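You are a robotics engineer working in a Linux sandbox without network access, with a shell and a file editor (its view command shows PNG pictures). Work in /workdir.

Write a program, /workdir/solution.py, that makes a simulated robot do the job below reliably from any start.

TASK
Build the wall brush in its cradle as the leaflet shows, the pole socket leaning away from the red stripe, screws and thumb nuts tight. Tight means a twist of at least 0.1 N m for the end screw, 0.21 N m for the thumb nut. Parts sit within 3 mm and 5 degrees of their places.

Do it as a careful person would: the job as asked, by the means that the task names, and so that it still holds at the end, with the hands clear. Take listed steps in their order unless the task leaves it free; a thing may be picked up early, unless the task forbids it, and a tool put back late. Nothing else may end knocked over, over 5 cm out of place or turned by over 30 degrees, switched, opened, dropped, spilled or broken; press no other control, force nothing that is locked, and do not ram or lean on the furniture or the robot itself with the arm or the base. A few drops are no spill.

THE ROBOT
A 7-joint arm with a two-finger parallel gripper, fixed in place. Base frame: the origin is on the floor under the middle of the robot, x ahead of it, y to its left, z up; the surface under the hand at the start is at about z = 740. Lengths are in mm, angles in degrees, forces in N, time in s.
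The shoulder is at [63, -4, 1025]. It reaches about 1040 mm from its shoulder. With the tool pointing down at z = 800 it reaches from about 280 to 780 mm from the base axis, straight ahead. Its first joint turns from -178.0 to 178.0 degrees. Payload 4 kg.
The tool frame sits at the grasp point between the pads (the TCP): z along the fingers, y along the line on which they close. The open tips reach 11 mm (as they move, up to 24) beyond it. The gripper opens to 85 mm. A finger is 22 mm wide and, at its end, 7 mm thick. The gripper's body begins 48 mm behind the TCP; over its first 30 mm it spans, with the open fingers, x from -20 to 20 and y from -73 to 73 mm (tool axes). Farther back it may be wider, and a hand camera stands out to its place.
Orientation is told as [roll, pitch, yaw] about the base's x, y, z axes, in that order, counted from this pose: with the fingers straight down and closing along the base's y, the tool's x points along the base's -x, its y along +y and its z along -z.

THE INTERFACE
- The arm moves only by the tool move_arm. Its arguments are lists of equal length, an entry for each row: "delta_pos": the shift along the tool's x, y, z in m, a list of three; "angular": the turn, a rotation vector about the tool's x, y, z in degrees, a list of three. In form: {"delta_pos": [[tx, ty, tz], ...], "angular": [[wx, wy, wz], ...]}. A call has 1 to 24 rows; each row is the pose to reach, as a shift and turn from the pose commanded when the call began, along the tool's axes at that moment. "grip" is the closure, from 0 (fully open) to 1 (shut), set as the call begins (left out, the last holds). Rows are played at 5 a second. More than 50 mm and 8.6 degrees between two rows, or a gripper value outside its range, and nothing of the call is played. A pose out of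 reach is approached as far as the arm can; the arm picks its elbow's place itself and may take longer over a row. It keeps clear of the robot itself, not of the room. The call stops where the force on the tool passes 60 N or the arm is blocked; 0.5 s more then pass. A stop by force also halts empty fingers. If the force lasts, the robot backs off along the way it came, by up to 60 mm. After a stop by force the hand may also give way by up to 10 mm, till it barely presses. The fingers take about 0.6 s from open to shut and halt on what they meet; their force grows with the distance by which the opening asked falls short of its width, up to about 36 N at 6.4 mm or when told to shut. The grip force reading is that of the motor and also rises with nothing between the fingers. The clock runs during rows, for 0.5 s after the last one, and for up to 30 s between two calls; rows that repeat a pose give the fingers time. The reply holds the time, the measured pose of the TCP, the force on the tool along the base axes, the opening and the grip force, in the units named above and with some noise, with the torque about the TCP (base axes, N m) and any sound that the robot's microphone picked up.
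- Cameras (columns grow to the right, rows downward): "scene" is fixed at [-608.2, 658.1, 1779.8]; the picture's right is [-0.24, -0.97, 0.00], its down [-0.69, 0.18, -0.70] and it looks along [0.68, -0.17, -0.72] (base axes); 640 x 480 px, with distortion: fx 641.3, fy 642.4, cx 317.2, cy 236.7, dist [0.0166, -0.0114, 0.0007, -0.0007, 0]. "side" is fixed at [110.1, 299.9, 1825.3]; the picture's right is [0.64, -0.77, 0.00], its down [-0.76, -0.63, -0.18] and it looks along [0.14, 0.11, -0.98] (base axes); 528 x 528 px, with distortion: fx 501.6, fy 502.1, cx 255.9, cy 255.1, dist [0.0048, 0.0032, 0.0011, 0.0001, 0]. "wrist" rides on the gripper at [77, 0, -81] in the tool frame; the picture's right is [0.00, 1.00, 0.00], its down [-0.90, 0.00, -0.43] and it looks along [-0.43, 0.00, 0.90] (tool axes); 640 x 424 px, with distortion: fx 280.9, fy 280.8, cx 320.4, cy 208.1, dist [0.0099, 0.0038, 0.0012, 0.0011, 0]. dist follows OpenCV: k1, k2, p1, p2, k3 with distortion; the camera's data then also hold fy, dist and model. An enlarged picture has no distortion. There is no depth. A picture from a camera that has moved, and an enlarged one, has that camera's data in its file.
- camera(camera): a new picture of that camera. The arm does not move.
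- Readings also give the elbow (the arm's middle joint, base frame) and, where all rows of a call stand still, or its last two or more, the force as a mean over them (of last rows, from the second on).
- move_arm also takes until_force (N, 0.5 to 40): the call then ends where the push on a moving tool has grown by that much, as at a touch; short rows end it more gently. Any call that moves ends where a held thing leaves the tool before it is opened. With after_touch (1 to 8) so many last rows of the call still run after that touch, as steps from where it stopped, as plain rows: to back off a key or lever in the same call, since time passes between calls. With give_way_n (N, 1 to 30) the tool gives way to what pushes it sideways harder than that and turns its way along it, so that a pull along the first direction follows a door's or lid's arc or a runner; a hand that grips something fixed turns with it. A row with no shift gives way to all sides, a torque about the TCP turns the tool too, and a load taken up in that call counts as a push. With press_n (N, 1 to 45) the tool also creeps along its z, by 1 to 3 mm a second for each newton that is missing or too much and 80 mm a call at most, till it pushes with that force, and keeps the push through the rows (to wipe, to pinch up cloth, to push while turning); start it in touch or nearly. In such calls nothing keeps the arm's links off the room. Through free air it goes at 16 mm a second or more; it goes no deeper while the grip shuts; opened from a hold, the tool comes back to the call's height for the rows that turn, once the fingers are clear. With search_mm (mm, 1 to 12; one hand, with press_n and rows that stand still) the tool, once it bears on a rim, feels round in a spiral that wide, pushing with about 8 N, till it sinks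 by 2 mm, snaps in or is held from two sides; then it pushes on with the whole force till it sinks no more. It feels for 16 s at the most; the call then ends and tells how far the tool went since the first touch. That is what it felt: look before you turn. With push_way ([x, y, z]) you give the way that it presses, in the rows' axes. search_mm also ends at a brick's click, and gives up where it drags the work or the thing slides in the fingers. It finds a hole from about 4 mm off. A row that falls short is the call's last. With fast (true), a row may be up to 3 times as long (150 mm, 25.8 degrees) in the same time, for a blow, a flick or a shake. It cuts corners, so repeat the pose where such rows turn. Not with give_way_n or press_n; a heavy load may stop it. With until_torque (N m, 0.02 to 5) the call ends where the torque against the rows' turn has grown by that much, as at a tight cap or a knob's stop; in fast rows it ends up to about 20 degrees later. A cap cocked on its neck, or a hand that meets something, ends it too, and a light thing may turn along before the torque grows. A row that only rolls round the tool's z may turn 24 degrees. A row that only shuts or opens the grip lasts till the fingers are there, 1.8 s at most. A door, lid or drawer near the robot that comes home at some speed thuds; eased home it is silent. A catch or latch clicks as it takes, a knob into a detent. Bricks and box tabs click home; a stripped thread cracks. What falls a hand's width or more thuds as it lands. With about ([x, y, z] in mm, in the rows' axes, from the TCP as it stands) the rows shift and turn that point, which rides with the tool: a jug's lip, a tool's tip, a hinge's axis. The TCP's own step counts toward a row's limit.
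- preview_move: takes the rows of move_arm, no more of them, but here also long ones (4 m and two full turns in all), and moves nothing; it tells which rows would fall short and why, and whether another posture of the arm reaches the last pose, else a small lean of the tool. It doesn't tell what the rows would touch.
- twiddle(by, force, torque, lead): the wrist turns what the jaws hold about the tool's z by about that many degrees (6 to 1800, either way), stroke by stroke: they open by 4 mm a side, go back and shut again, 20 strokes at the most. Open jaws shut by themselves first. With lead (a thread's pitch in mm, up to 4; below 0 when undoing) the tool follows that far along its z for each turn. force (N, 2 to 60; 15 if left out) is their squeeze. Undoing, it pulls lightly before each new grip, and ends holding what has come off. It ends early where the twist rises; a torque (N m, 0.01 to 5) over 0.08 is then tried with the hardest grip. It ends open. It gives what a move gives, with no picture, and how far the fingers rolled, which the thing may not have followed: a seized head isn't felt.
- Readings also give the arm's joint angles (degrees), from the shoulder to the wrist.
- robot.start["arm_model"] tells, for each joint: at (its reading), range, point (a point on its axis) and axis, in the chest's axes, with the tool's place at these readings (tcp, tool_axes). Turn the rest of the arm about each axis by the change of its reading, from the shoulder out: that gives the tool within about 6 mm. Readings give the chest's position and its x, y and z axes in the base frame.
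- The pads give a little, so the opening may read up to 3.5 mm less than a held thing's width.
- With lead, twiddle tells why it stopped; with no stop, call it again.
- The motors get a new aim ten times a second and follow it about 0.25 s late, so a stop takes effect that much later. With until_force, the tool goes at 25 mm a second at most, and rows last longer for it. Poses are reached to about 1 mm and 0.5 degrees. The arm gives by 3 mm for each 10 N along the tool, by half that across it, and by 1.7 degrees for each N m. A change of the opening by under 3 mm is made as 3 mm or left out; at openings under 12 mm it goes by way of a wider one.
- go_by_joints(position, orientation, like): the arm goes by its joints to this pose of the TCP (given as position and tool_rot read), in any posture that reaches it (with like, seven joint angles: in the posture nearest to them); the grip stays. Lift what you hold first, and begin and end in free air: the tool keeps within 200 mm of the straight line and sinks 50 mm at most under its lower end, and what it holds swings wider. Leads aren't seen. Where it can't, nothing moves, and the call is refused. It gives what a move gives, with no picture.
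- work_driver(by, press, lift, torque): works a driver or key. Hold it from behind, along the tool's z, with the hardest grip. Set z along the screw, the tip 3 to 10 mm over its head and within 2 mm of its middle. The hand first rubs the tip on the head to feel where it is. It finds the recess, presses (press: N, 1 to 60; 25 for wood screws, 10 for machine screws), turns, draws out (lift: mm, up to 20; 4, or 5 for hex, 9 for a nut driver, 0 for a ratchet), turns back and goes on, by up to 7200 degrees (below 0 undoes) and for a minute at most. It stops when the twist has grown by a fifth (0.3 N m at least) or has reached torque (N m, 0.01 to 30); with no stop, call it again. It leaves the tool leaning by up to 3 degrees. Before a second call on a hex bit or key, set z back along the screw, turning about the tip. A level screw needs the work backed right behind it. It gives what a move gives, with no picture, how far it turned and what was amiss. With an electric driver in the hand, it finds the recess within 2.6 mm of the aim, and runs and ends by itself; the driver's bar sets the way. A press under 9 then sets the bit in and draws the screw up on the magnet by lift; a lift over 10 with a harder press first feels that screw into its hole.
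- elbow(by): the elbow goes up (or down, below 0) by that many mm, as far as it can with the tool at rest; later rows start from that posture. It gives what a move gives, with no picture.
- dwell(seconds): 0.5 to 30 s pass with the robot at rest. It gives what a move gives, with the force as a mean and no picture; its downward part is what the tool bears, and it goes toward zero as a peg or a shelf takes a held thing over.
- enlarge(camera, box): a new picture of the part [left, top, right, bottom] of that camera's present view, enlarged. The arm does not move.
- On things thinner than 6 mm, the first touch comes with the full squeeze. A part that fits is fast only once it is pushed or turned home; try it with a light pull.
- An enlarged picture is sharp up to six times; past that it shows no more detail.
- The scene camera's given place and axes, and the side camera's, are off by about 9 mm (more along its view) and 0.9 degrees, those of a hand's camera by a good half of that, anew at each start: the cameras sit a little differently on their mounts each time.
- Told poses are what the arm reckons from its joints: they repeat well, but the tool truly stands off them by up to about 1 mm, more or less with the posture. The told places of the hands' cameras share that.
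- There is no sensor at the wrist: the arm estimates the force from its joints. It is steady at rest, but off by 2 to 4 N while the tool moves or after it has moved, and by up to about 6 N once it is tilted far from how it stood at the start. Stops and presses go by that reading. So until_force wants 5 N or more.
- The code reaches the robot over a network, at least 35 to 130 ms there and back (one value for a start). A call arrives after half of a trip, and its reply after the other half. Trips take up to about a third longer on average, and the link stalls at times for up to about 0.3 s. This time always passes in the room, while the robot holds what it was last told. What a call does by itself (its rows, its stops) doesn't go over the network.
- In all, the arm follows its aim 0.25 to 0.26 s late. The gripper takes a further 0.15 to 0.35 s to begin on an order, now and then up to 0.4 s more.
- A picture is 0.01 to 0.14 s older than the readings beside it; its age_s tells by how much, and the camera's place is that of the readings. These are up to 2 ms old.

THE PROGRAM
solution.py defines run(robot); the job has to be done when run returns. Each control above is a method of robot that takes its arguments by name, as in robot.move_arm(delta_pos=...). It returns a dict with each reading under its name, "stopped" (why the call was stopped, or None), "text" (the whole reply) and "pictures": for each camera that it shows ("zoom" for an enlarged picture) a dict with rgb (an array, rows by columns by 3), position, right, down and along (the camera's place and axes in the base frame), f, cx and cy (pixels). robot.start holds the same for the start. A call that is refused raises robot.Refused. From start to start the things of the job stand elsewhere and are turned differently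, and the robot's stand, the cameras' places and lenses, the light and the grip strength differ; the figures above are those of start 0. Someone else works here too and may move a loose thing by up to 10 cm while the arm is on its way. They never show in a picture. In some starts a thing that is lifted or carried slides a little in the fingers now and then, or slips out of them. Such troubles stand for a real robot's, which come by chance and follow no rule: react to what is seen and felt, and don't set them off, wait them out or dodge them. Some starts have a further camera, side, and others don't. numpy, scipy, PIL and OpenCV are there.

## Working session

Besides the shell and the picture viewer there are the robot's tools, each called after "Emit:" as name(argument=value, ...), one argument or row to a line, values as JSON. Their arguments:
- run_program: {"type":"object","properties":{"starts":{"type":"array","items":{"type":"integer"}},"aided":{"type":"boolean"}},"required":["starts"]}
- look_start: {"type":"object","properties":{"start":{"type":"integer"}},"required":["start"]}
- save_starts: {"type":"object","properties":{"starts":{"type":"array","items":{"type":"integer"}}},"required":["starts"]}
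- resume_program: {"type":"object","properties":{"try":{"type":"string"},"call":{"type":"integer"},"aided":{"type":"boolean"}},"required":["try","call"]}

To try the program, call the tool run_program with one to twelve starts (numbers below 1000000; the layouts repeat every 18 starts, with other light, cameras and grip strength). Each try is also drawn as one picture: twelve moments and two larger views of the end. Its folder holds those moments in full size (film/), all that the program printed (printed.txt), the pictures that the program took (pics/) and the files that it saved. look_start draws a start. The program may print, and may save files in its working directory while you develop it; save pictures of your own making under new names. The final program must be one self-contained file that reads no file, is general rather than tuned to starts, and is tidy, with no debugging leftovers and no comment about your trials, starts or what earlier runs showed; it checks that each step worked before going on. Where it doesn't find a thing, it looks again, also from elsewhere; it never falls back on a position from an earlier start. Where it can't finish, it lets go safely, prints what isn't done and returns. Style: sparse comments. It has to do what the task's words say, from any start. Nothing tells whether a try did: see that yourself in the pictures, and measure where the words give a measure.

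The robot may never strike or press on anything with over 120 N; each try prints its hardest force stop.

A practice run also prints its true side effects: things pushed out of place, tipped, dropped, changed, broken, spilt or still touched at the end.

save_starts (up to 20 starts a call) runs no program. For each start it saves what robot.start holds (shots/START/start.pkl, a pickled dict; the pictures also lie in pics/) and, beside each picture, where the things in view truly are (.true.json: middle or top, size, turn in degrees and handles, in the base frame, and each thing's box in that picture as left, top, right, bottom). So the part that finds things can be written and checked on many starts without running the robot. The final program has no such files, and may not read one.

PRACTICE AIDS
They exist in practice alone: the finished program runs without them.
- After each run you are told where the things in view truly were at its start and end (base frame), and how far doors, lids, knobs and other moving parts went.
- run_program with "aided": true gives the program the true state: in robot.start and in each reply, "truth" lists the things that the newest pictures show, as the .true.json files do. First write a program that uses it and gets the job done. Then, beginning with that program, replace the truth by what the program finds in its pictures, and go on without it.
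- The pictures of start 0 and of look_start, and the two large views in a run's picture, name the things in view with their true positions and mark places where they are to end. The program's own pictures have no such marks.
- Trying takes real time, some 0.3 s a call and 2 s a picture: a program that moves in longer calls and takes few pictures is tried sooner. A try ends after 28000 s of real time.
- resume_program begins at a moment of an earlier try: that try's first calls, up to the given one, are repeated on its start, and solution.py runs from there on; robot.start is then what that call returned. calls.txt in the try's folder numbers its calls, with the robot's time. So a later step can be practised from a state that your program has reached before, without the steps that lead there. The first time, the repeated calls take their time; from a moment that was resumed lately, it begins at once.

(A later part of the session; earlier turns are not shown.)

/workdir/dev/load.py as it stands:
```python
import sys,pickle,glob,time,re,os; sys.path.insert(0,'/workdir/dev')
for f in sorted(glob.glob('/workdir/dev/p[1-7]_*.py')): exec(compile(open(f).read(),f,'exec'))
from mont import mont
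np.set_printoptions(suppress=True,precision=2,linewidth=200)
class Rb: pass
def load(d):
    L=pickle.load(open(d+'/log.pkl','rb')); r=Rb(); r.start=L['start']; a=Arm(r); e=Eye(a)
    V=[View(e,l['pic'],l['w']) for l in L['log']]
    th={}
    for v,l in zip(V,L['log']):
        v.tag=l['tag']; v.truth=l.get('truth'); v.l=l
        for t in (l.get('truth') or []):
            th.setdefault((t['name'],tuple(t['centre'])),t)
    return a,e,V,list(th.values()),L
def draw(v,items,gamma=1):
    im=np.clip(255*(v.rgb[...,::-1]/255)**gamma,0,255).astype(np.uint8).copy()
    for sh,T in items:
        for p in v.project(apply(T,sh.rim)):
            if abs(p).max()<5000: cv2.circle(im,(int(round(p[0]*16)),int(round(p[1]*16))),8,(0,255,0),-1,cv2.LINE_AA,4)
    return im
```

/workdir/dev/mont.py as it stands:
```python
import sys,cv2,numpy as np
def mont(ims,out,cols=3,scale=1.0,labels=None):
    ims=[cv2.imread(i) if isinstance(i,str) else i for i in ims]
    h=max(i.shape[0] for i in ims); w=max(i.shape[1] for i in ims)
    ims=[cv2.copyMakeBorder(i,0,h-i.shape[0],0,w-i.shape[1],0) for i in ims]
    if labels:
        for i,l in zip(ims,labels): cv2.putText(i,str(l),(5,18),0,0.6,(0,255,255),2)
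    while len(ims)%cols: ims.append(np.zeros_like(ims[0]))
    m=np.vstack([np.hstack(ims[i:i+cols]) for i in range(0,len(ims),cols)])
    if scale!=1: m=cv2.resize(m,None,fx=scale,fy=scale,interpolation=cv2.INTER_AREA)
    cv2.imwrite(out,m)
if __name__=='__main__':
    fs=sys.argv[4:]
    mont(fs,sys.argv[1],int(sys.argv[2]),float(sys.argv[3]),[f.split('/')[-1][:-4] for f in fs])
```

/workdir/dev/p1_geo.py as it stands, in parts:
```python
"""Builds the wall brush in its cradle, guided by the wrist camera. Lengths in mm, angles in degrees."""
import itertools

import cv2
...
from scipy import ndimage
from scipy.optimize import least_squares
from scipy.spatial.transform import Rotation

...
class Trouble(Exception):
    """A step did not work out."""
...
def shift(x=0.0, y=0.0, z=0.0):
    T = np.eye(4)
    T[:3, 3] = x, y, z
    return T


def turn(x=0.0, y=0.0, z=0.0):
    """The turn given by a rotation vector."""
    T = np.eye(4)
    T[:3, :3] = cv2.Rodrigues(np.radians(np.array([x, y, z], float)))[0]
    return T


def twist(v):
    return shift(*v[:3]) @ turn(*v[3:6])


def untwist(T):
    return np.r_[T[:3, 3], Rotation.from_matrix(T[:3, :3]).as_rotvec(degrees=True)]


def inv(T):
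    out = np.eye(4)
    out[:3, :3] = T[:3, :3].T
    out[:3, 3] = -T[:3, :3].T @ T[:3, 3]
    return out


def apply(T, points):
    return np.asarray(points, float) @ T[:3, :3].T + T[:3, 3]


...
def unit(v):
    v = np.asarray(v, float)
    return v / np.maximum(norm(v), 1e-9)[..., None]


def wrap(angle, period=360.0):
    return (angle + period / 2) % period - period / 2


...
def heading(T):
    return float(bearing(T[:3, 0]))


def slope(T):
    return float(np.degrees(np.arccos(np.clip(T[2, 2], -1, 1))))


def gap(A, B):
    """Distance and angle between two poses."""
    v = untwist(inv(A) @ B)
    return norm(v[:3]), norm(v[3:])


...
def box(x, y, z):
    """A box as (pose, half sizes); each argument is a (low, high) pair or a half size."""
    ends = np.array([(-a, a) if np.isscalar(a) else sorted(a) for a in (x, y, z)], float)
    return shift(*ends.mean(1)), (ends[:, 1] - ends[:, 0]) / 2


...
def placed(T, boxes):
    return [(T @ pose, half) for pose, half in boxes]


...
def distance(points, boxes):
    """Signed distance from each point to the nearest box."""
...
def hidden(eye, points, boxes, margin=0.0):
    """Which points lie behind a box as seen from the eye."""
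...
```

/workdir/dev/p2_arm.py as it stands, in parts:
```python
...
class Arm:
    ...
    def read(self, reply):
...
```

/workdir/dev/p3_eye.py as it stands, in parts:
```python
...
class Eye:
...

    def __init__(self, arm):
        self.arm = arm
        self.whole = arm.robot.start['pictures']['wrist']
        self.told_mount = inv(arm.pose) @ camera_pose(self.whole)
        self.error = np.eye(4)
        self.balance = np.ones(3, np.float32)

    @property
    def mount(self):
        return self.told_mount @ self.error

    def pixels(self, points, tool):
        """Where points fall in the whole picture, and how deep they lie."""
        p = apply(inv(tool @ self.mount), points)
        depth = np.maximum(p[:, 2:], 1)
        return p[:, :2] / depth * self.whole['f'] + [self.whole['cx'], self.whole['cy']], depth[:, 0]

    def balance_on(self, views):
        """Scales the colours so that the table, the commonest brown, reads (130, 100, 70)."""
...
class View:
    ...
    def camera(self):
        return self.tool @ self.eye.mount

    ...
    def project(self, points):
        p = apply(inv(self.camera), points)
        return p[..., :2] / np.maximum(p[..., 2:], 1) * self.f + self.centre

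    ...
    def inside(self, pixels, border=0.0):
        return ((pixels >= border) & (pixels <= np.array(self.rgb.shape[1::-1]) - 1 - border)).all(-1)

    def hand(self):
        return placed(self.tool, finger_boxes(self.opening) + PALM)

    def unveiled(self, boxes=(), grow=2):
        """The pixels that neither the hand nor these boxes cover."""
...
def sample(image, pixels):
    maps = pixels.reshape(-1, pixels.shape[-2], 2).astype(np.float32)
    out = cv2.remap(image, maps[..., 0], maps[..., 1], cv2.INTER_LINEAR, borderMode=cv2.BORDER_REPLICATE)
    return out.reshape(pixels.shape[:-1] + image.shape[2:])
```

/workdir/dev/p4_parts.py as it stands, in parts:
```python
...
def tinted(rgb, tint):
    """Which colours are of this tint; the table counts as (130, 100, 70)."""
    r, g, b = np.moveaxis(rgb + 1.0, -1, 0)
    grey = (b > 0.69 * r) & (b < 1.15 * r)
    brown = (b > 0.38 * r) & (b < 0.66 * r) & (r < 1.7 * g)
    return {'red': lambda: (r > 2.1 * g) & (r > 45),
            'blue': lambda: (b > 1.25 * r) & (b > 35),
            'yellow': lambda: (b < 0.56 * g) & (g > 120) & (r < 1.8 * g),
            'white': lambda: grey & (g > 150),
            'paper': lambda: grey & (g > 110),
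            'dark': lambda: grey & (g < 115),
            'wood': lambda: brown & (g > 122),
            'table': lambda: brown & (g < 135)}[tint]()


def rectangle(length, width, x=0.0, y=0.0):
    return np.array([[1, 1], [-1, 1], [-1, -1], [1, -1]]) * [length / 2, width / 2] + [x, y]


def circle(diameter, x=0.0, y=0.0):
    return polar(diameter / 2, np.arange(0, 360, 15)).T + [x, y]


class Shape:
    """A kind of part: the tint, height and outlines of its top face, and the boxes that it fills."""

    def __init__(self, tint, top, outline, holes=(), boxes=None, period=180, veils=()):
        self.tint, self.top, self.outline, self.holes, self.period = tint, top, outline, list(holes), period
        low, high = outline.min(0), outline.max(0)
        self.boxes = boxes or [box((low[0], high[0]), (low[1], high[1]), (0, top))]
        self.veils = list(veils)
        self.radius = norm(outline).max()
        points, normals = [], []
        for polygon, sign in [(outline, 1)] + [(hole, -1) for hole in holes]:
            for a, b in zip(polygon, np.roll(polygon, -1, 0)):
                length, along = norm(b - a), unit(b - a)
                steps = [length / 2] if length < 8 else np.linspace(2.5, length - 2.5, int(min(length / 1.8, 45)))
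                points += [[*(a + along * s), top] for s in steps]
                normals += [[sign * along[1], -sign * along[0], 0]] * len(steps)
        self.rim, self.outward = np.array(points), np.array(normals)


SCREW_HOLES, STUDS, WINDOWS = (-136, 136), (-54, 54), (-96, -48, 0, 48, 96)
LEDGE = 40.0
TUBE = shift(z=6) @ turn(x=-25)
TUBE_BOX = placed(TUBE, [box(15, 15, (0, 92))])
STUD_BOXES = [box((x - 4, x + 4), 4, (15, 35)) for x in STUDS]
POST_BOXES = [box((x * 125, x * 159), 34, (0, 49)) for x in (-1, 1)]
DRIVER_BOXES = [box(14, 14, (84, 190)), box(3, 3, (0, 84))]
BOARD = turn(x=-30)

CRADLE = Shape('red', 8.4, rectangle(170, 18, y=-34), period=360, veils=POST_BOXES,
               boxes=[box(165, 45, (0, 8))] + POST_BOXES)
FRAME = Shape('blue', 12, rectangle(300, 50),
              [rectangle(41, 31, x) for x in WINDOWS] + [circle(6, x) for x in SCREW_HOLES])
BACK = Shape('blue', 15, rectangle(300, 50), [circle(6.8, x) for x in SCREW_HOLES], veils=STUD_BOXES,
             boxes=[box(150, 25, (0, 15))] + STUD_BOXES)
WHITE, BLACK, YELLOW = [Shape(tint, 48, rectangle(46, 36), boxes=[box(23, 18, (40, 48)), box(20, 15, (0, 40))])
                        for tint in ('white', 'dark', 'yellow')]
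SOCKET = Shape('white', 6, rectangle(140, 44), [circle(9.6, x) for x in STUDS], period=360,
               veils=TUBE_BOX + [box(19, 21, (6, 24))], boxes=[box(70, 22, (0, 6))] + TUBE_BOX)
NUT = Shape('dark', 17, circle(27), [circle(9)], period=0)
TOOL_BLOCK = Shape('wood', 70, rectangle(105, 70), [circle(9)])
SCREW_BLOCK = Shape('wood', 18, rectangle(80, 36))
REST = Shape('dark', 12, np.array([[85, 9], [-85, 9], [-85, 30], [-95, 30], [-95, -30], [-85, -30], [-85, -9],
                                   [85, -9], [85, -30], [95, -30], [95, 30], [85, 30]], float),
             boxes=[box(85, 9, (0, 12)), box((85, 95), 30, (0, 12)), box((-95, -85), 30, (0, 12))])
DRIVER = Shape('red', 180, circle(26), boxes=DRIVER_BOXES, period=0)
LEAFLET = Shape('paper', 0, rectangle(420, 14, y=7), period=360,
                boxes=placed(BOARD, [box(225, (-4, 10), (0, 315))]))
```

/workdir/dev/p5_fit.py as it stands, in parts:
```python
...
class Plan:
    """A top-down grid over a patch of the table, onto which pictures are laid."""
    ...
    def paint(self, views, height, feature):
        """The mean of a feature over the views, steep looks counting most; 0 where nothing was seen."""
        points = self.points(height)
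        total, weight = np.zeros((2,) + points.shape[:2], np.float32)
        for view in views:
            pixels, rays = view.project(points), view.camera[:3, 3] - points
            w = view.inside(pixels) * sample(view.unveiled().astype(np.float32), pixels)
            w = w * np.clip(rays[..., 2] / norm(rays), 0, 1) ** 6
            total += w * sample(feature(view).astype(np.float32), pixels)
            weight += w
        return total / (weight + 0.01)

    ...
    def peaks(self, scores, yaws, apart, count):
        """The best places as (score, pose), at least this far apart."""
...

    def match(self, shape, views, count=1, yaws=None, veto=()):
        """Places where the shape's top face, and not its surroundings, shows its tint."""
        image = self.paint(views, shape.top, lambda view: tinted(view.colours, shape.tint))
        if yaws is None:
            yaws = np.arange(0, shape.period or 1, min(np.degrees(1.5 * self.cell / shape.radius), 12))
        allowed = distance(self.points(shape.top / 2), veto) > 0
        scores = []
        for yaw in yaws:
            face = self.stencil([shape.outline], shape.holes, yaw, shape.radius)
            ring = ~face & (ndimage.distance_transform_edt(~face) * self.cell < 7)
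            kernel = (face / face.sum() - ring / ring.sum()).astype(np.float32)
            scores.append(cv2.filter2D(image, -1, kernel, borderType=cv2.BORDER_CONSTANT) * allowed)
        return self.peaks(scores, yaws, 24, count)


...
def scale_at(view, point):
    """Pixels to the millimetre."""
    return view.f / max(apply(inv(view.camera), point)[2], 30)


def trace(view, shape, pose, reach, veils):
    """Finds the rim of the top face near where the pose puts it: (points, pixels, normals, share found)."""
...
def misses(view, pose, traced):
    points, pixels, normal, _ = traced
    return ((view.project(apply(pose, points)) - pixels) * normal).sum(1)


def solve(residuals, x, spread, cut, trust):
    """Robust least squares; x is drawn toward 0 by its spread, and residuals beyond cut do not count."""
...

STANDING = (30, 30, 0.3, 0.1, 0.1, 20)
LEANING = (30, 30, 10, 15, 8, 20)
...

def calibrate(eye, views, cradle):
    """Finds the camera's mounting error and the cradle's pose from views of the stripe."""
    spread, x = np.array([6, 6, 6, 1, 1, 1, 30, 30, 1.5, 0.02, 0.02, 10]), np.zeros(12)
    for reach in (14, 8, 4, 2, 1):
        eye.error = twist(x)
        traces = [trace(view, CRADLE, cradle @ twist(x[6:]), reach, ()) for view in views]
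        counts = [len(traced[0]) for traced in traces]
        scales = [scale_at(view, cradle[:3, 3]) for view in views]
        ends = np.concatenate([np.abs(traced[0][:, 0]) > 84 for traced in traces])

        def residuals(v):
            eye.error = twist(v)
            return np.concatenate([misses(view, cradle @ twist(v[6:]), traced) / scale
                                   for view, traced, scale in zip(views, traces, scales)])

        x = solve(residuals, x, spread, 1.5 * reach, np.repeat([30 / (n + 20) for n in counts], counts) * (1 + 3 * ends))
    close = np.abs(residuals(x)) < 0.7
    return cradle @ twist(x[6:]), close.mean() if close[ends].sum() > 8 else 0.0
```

View /workdir/pics/a.png

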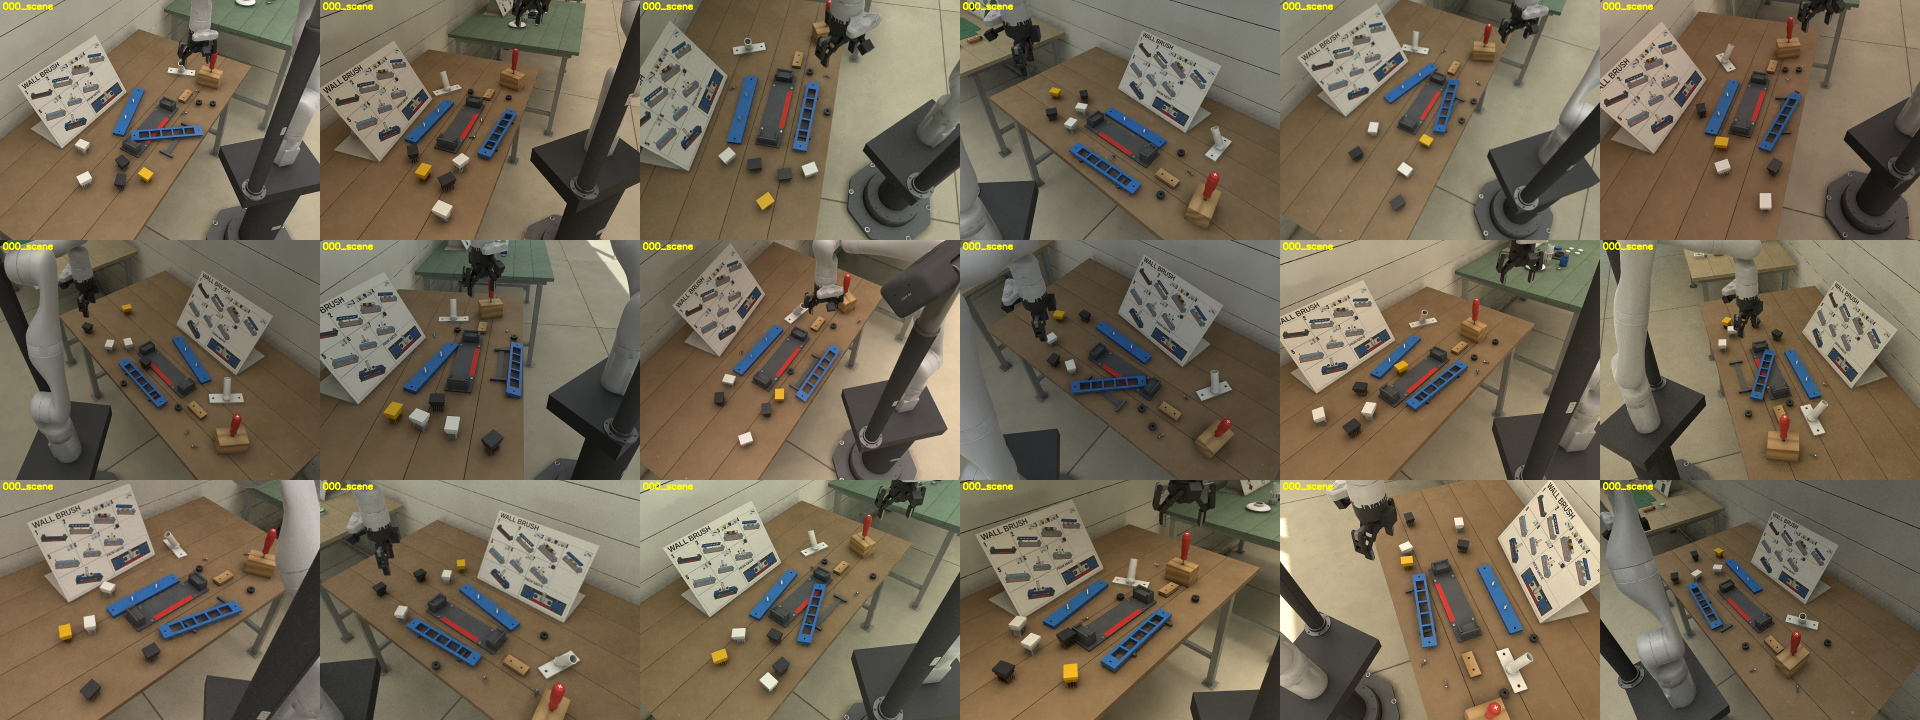

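```bash
cd /workdir; python3 - <<'E'
import re
s=open('dev/p4_parts.py').read()
head=s[:s.index("SCREW_HOLES, STUDS")]
head=head.replace("""            'table': lambda: brown & (g < 135)}[tint]()""","""            'table': lambda: brown & (g < 135),
            'steel': lambda: np.clip(((g + b) / (r + 7) - 1.25) / 0.35, 0, 1)}[tint]()""")
head=head.replace("def __init__(self, tint, top, outline, holes=(), boxes=None, period=180, veils=()):\n        self.tint,","def __init__(self, name, tint, top, outline, holes=(), boxes=None, period=180, veils=()):\n        self.name = name\n        self.tint,")
tail='''SCREW_HOLES, STUDS, WINDOWS = (-136, 136), (-54, 54), (-96, -48, 0, 48, 96)
LEDGE = 40.0
TUBE = shift(z=6) @ turn(x=-25)
TUBE_BOX = placed(TUBE, [box(15, 15, (0, 92))])
STUD_BOXES = [box((x - 4, x + 4), 4, (15, 35)) for x in STUDS]
POST_BOXES = [box((x * 125, x * 159), 34, (0, 49)) for x in (-1, 1)]
BLOCK_BOXES = [box(23, 18, (40, 48)), box(20, 15, (0, 40))]
HANDLE_BOX = [box(16, 14, (84, 190))]
SCREW_AXIS = shift(-13, 0, 2.3) @ turn(y=82)  # the lying screw's tip, with z toward its head

CRADLE = Shape('cradle', 'red', 8.4, rectangle(170, 18, y=-34), period=360, veils=POST_BOXES,
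               boxes=[box(165, 45, (0, 8))] + POST_BOXES)
FRAME = Shape('frame', 'blue', 12, rectangle(300, 50),
              [rectangle(41, 31, x) for x in WINDOWS] + [circle(6, x) for x in SCREW_HOLES])
BACK = Shape('back', 'blue', 15, rectangle(300, 50), [circle(6.8, x) for x in SCREW_HOLES], veils=STUD_BOXES,
             boxes=[box(150, 25, (0, 15))] + STUD_BOXES)
WHITE = Shape('white block', 'white', 48, rectangle(45.7, 35.7), boxes=BLOCK_BOXES)
BLACK = Shape('black block', 'dark', 48, rectangle(44.6, 34.7), boxes=BLOCK_BOXES)
YELLOW = Shape('yellow block', 'yellow', 48, rectangle(45.7, 35.7), boxes=BLOCK_BOXES)
SOCKET = Shape('socket', 'white', 7, rectangle(140, 44), [circle(9.6, x) for x in STUDS], period=360,
               veils=TUBE_BOX + [box(19, 21, (6, 24))], boxes=[box(70, 22, (0, 7))] + TUBE_BOX)
NUT = Shape('thumb nut', 'dark', 17, circle(27.6), [circle(9)], period=0)
SCREW = Shape('screw', 'steel', 4.5,
              np.array([[8, 2.3], [-13, 2.3], [-13, -2.3], [8, -2.3], [8, -4.6], [12.5, -4.6], [12.5, 4.6], [8, 4.6]]),
              period=360, boxes=placed(SCREW_AXIS, [box(3, 3, (0, 21)), box(5.5, 5.5, (21, 26))]))
DRIVER = Shape('screwdriver', 'red', 180, circle(28), boxes=HANDLE_BOX + [box(3, 3, (0, 84))], period=0)
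TOOL_BLOCK = Shape('tool block', 'wood', 70, rectangle(105, 70), veils=placed(shift(z=6), HANDLE_BOX))
SCREW_BLOCK = Shape('screw block', 'wood', 18, rectangle(80, 36))
REST = Shape('frame rest', 'dark', 12,
             np.array([[85, 9], [-85, 9], [-85, 30], [-95, 30], [-95, -30], [-85, -30], [-85, -9],
                       [85, -9], [85, -30], [95, -30], [95, 30], [85, 30]], float),
             boxes=[box(85, 9, (0, 12)), box((85, 95), 30, (0, 12)), box((-95, -85), 30, (0, 12))])
LEAFLET = Shape('leaflet', 'paper', 8, rectangle(420, 14, y=9), period=360,
                boxes=placed(turn(x=-30), [box(218, (-2, 10), (0, 310))]) + [box(218, (0, 195), (0, 6))])
'''
open('dev/p4_parts.py','w').write(head+tail)

s=open('dev/p5_fit.py').read()
s=s.replace('''    def match(self, shape, views, count=1, yaws=None, veto=()):
        """Places where the shape's top face, and not its surroundings, shows its tint."""
        image = self.paint(views, shape.top, lambda view: tinted(view.colours, shape.tint))
        if yaws is None:
            yaws = np.arange(0, shape.period or 1, min(np.degrees(1.5 * self.cell / shape.radius), 12))
        allowed = distance(self.points(shape.top / 2), veto) > 0
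''','''    def match(self, shape, views, count=1, allowed=True, yaws=None, raised=0.0):
        """Places where the shape's top face, and not its surroundings, shows its tint."""
        image = self.paint(views, shape.top + raised, lambda view: tinted(view.colours, shape.tint))
        if yaws is None:
            yaws = np.arange(0, shape.period or 1, min(np.degrees(1.5 * self.cell / shape.radius), 12))
''')
s=s.replace("        return self.peaks(scores, yaws, 24, count)","        return [(score, shift(z=raised) @ pose) for score, pose in self.peaks(scores, yaws, 24, count)]")
a=s.index("STANDING = ("); b=s.index("def calibrate")
s=s[:a]+'''STANDING = (30, 30, 0.05, 0.02, 0.02, 20)
LEANING = (30, 30, 8, 15, 5, 20)


def fit(shape, pose, views, spread=STANDING, reaches=(5, 2.5, 1, 0.6), veils=(), held=False):
    """Refines a pose (in the tool's frame if held); returns it with the share of the rim that bears it out."""
    x, spread = np.zeros(6), np.array(spread, float)
    bases = [view.tool @ pose if held else pose for view in views]
    scales = np.array([scale_at(view, apply(base, [0, 0, shape.top])) for view, base in zip(views, bases)])
    share = 0.0
    for reach in reaches:
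        traces = [trace(view, shape, base @ twist(x), reach, veils) for view, base in zip(views, bases)]
        counts = np.array([len(traced[0]) for traced in traces])
        if counts.sum() < 8:
            return pose, 0.0

        def residuals(v):
            return np.concatenate([misses(view, base @ twist(v), traced) / scale
                                   for view, base, traced, scale in zip(views, bases, traces, scales)])

        x = solve(residuals, x, spread, np.repeat(np.maximum(1.3 * reach, 2 / scales), counts),
                  np.repeat(8 / (counts + 10) / (0.12 ** 2 + (0.3 / scales) ** 2), counts))
        close = np.abs(residuals(x)) < np.repeat(np.maximum(0.4, 0.9 / scales), counts)
        share = close.sum() / max(sum(traced[3] for traced in traces), 25)
    return pose @ twist(x), float(share)


'''+s[b:]
open('dev/p5_fit.py','w').write(s)

s=open('dev/p3_eye.py').read()
s=s.replace('''    @property
    def colours(self):
        return self.rgb * self.eye.balance
''','''    @functools.cached_property
    def colours(self):
        return self.rgb * self.eye.balance

    @functools.cached_property
    def open(self):
        return self.unveiled().astype(np.float32)
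''')
open('dev/p3_eye.py','w').write(s)
s=open('dev/p5_fit.py').read()
s=s.replace("sample(view.unveiled().astype(np.float32), pixels)","sample(view.open, pixels)")
open('dev/p5_fit.py','w').write(s)
s=open('dev/p1_geo.py').read()
s=s.replace("import itertools\n","import functools\nimport itertools\n").replace("from scipy.optimize import least_squares\n","")
open('dev/p1_geo.py','w').write(s)
E
cat > dev/p6_chart.py <<'E'


# ---------------------------------------------------------------- the chart of the table

STOCK = {TOOL_BLOCK: 1, BACK: 1, FRAME: 1, SOCKET: 1, YELLOW: 1, WHITE: 2, REST: 1, BLACK: 2, SCREW_BLOCK: 1,
         NUT: 2, SCREW: 2}


class Thing:
    def __init__(self, shape, pose, built=False):
        self.shape, self.pose, self.built = shape, pose, built

    @property
    def boxes(self):
        return placed(self.pose, self.shape.boxes)

    @property
    def place(self):
        return self.pose[:3, 3]


def boxes_of(things):
    return [item for thing in things for item in thing.boxes]


def find_cradle(plan, views):
    """The red stripe that has the cradle's plate beside it."""
    def plated(pose):
        return Plan(pose @ shift(y=8), (110, 25), 4).paint(
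            views, 8, lambda view: tinted(view.colours, 'dark') | tinted(view.colours, 'blue')).mean()

    found = plan.match(CRADLE, views, 3)
    found += [(score, pose @ shift(y=-68) @ turn(z=180)) for score, pose in found]
    score, pose = max(found, key=lambda item: item[0] + plated(item[1]))
    if score < 0.25:
        raise Trouble('the cradle was not seen')
    return pose


def find_leaflet(cradle, views):
    plan = Plan(cradle @ shift(y=250), (420, 150), 4)
    allowed = (np.abs(plan.xs) < 200) & (np.abs(plan.ys) < 110)[:, None]
    return plan.match(LEAFLET, views, 1, allowed, np.arange(-35, 35, 1.5))[0][1]


def find_table(cradle, views):
    """The outline of the table top."""
    plan = Plan(cradle, (750, 450), 5)
    brown = plan.paint(views, 0, lambda view: tinted(view.colours, 'table')) > 0.5
    labels = ndimage.label(ndimage.binary_closing(ndimage.binary_opening(brown), iterations=2))[0]
    largest = labels == np.bincount(labels[labels > 0], minlength=1).argmax()
    return cv2.convexHull(plan.points(0)[largest][:, :2].astype(np.float32))[:, 0]


def inset(outline, points):
    """How far the points lie inside a convex outline."""
    sides = unit(np.roll(outline, -1, 0) - outline)
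    inward = sides[:, ::-1] * [-1, 1]
    return (points[..., :2] @ inward.T - (outline * inward).sum(1)).min(-1)


def steepest(views, point, count=3):
    seen = [view for view in views if view.inside(view.project(point), 8)
            and not hidden(view.camera[:3, 3], point[None], view.hand())[0]]
    return sorted(seen, key=lambda view: unit(point - view.camera[:3, 3])[2])[:count]


def refine(shape, pose, views, veils=()):
    """The pose of a loose thing near this one, and a mark from 0 to 1 for how well it is seen there."""
    views = steepest(views, apply(pose, [0, 0, shape.top]))
    if not views:
        return pose, 0.0
    if shape is SCREW:
        cell = max(0.8 / scale_at(views[0], pose[:3, 3]), 0.3)
        plan = Plan(pose, (27, 21), cell)
        allowed = np.hypot(plan.xs, plan.ys[:, None]) < 7
        score, pose = plan.match(SCREW, views, 1, allowed, np.r_[-24:25:2, 168:193:4])[0]
        return pose, score
    if shape is FRAME:
        return fit(shape, pose, views, LEANING, (9, 7, 5, 2.5, 1, 0.6), veils)
    return fit(shape, pose, views, veils=veils)


def spot(shape, plan, views, others, table, count):
    """The likeliest places of this kind of thing, as (mark, pose), best first."""
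    points = plan.points(shape.top / 2)
    in_the_way = [thing for thing in others if not (shape is FRAME and thing.shape in (CRADLE, REST))
                  and not (shape is REST and thing.shape is FRAME)]
    allowed = (inset(table, points) > -4) & (distance(points, boxes_of(in_the_way)) > min(shape.radius / 2, 9))
    found = []
    for score, pose in plan.match(shape, views, count + 3, allowed, raised=10.0 * (shape is FRAME)):
        if score > 0.1:
            pose, share = refine(shape, pose, views, boxes_of(others))
            found.append(((score + share) / 2, pose))
    found.sort(key=lambda item: -item[0])
    return [item for i, item in enumerate(found) if all(gap(item[1], better[1])[0] > 12 for better in found[:i])]
E
cat > dev/ev2.py <<'E'
exec(open('/workdir/dev/load.py').read())
NM={'brush frame':FRAME,'brush back':BACK,'vinyl bristle block':WHITE,'concrete bristle block':BLACK,'grout bristle block':YELLOW,'pole socket':SOCKET,'thumb nut':NUT,'tool block':TOOL_BLOCK,'end screw':SCREW,'frame rest':REST,'screw block':SCREW_BLOCK,'leaflet':LEAFLET,'cross screwdriver':DRIVER}
def true_pose(t):
    T=shift(*t['centre'][:2],740)@turn(z=t['yaw'])
    if t['name']=='pole socket': T=T@shift(y=-15)
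    if t['name']=='leaflet': T=T@shift(y=-96.5)
    if t['name']=='end screw': T=T@turn(z=180)
    if t['name']=='brush frame': T=shift(z=t['centre'][2]-746)@T
    return T
def err(sh,T,th):
    c=[true_pose(t) for t in th if NM[t['name']] is sh]
    if not c: return '?'
    t=min(c,key=lambda t:gap(t,T)[0]); return f'{gap(t,T)[0]:.1f}mm {wrap(heading(T)-heading(t),sh.period or 1e-9):.0f}d s{slope(T):.0f}'
if __name__=='__main__':
  for d in sys.argv[1:]:
    a,e,V,th,L=load(d); S=[v for v in V if v.tag=='survey']; e.balance_on(S)
    e.error,C=pickle.load(open(d+'/cal.pkl','rb'))
    t0=time.time()
    things=[Thing(CRADLE,C),Thing(LEAFLET,find_leaflet(C,S))]; table=find_table(C,S)
    print(d,'leaflet',err(LEAFLET,things[1].pose,th),len(table))
    for sh,n in STOCK.items():
        f=spot(sh,Plan(C@shift(y=-20),(620,330),3 if sh.radius>20 else 2),S,things,table,n)
        print('  ',sh.name,[f'{m:.2f} '+(err(sh,T,th) if i<n else '') for i,(m,T) in enumerate(f)],round(time.time()-t0,1))
        things+=[Thing(sh,T) for m,T in f[:n]]
E
python3 dev/ev2.py runs/006*
```

```text
runs/006_start36 leaflet 3.4mm -0d s0 25
   tool block ['0.66 1.1mm -0d s0', '0.29 ', '0.22 ', '0.18 '] 1.7
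   back ['0.89 0.5mm 0d s0', '0.63 ', '0.60 ', '0.51 '] 3.6
   frame ['0.75 1.1mm 0d s7', '0.49 ', '0.40 ', '0.39 '] 6.2
   socket ['0.84 0.8mm 180d s0', '0.41 ', '0.39 ', '0.29 '] 8.0
   yellow block ['0.92 1.1mm -0d s0', '0.30 ', '0.27 ', '0.14 '] 8.8
   white block ['0.92 1.3mm 0d s0', '0.90 1.2mm 0d s0', '0.36 ', '0.28 ', '0.27 '] 9.6
   frame rest ['0.71 0.9mm 1d s0', '0.29 ', '0.27 ', '0.22 '] 11.3
   black block ['0.86 0.7mm 1d s0', '0.80 1.3mm 1d s0', '0.30 ', '0.29 ', '0.29 '] 12.1
   screw block ['0.89 0.9mm 0d s0', '0.51 ', '0.50 ', '0.19 '] 13.0
   thumb nut ['0.83 0.7mm -0d s0', '0.83 1.0mm -0d s0', '0.21 ', '0.16 ', '0.15 '] 14.0
   screw ['0.42 496.4mm 45d s0', '0.42 556.5mm -155d s0', '0.40 ', '0.38 ', '0.36 '] 15.3
runs/006_start4 leaflet 2.6mm 0d s0 23
   tool block ['0.67 1.9mm 0d s0', '0.28 ', '0.23 ', '0.23 '] 1.2
   back ['0.79 2.2mm -1d s0', '0.53 ', '0.49 ', '0.44 '] 2.7
   frame ['0.69 2.9mm 0d s11', '0.43 ', '0.35 '] 4.7
   socket ['0.70 3.4mm 179d s0', '0.38 ', '0.36 ', '0.24 '] 5.7
   yellow block ['0.85 0.9mm -0d s0', '0.32 ', '0.26 ', '0.11 '] 6.3
   white block ['0.91 1.6mm -0d s0', '0.77 2.5mm -2d s0', '0.70 ', '0.41 ', '0.23 '] 6.8
   frame rest ['0.50 4.4mm -1d s0', '0.22 ', '0.17 ', '0.14 '] 7.8
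   black block ['0.85 3.4mm -1d s0', '0.67 1.6mm 0d s0', '0.37 ', '0.27 ', '0.26 '] 8.4
   screw block ['0.74 2.0mm -1d s0', '0.39 ', '0.38 ', '0.25 '] 9.0
   thumb nut ['0.61 2.6mm -0d s0', '0.60 2.6mm 0d s0', '0.21 ', '0.13 ', '0.11 '] 9.8
   screw ['0.45 3.5mm -3d s0', '0.42 545.3mm -52d s0', '0.39 ', '0.37 ', '0.30 '] 10.9
runs/006_start43 leaflet 3.9mm -1d s0 27
   tool block ['0.76 1.1mm -0d s0', '0.29 ', '0.26 ', '0.20 '] 0.9
   back ['0.89 1.0mm 0d s0', '0.66 ', '0.62 ', '0.60 '] 2.1
   frame ['0.68 2.8mm -0d s15', '0.39 ', '0.36 ', '0.16 '] 3.6
   socket ['0.83 0.6mm 180d s0', '0.41 ', '0.39 ', '0.25 '] 4.8
   yellow block ['0.92 0.3mm 0d s0', '0.30 ', '0.28 ', '0.12 '] 5.2
   white block ['0.92 0.4mm -0d s0', '0.92 1.1mm 0d s0', '0.38 ', '0.31 ', '0.31 '] 5.9
   frame rest ['0.85 3.6mm -0d s0', '0.49 ', '0.47 ', '0.41 '] 7.2
   black block ['0.86 2.0mm 0d s0', '0.79 1.1mm 0d s0', '0.42 ', '0.36 ', '0.34 '] 7.9
   screw block ['0.92 1.1mm 0d s0', '0.52 ', '0.51 ', '0.19 '] 8.7
   thumb nut ['0.83 1.4mm -0d s0', '0.81 1.0mm 0d s0', '0.16 ', '0.11 ', '0.11 '] 9.7
   screw ['0.55 2.8mm -2d s0', '0.44 1.3mm 70d s0', '0.42 ', '0.40 ', '0.34 '] 10.8
runs/006_start53 leaflet 2.7mm -1d s0 29
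   tool block ['0.73 2.0mm -0d s0', '0.33 ', '0.32 ', '0.28 '] 1.2
   back ['0.89 1.4mm 0d s0', '0.59 ', '0.58 ', '0.49 '] 2.6
   frame ['0.74 1.7mm -0d s3', '0.39 ', '0.38 '] 4.2
   socket ['0.82 1.4mm -0d s0', '0.39 ', '0.38 ', '0.23 '] 5.5
   yellow block ['0.92 1.2mm -0d s0', '0.30 ', '0.26 ', '0.14 '] 6.0
   white block ['0.91 0.9mm 0d s0', '0.85 0.5mm -0d s0', '0.29 ', '0.29 ', '0.28 '] 6.5
   frame rest ['0.52 2.1mm 0d s0', '0.18 ', '0.15 ', '0.15 '] 7.6
   black block ['0.82 1.5mm -0d s0', '0.80 0.3mm 0d s0', '0.25 ', '0.22 ', '0.16 '] 8.2
   screw block ['0.84 2.0mm -0d s0', '0.51 ', '0.45 ', '0.19 '] 9.0
   thumb nut ['0.78 1.5mm 0d s0', '0.74 1.9mm 0d s0', '0.18 ', '0.17 ', '0.10 '] 9.8
   screw ['0.48 1.9mm -10d s0', '0.38 539.2mm -166d s0', '0.37 ', '0.36 ', '0.34 '] 11.3
```

```bash
cd /workdir; python3 - <<'E'
s=open('dev/p5_fit.py').read()
s=s.replace("kernel = (face / face.sum() - ring / ring.sum()).astype(np.float32)","kernel = (face / face.sum() - (2 if shape is SCREW else 1) * ring / ring.sum()).astype(np.float32)")
open('dev/p5_fit.py','w').write(s)
s=open('dev/p6_chart.py').read()
s=s.replace('''def refine(shape''','''def tube_seen(pose, views):
    """How much of the socket's tube shows where this pose puts it."""
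    points = apply(pose @ TUBE, [[x, 0, z] for x in (-11, 0, 11) for z in range(35, 85, 5)])
    return np.mean([tinted(sample(view.colours, view.project(points)[None]), 'steel').mean() for view in views])


def refine(shape''')
s=s.replace('''    return fit(shape, pose, views, veils=veils)
''','''    if shape is SOCKET:
        pose = max(pose, pose @ turn(z=180), key=lambda side: tube_seen(side, views))
    return fit(shape, pose, views, veils=veils)
''')
open('dev/p6_chart.py','w').write(s)
s=open('dev/ev2.py').read()
s=s.replace("(err(sh,T,th) if i<n else '')","(err(sh,T,th) if i<n else str(untwist(inv(C)@T)[:2].round()) if m>.6 or sh is SCREW else '')")
open('dev/ev2.py','w').write(s)
E
python3 dev/ev2.py runs/006* | grep -E "screw \[|socket|white|leaflet"
```

```text
runs/006_start36 leaflet 3.4mm -0d s0 25
   socket ['0.85 0.8mm -0d s0', '0.41 ', '0.39 ', '0.30 '] 7.9
   white block ['0.92 1.3mm 0d s0', '0.90 1.2mm 0d s0', '0.35 ', '0.28 ', '0.27 '] 9.3
   screw ['0.36 1.1mm -3d s0', '0.30 1.8mm 1d s0', '0.24 [ 502. -176.]', '0.21 [605.  -1.]', '0.21 [589. 283.]'] 15.4
runs/006_start4 leaflet 2.6mm 0d s0 23
   socket ['0.71 3.4mm -1d s0', '0.38 ', '0.36 ', '0.24 '] 7.3
   white block ['0.91 1.6mm -0d s0', '0.77 2.5mm -2d s0', '0.55 ', '0.41 ', '0.23 '] 8.7
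   screw ['0.41 3.5mm -3d s0', '0.33 1.8mm -8d s0', '0.22 [-608. -147.]', '0.20 [592.   6.]', '0.19 [-607.   -9.]'] 14.5
runs/006_start43 leaflet 3.9mm -1d s0 27
   socket ['0.83 0.6mm -0d s0', '0.41 ', '0.39 ', '0.25 '] 6.0
   white block ['0.92 0.4mm -0d s0', '0.92 1.1mm 0d s0', '0.36 ', '0.31 ', '0.31 '] 7.5
   screw ['0.51 2.8mm -2d s0', '0.36 1.3mm 68d s0', '0.22 [-609. -144.]', '0.20 [-608.    0.]', '0.20 [509. -58.]'] 12.3
runs/006_start53 leaflet 2.7mm -1d s0 29
   socket ['0.82 1.4mm -0d s0', '0.39 ', '0.38 ', '0.23 '] 4.9
   white block ['0.91 0.9mm 0d s0', '0.85 0.5mm -0d s0', '0.29 ', '0.29 ', '0.28 '] 5.8
   screw ['0.39 1.9mm -10d s0', '0.28 2.0mm -0d s0', '0.21 [-605. -143.]', '0.20 [-606.    0.]', '0.18 [602. 146.]'] 9.6
```

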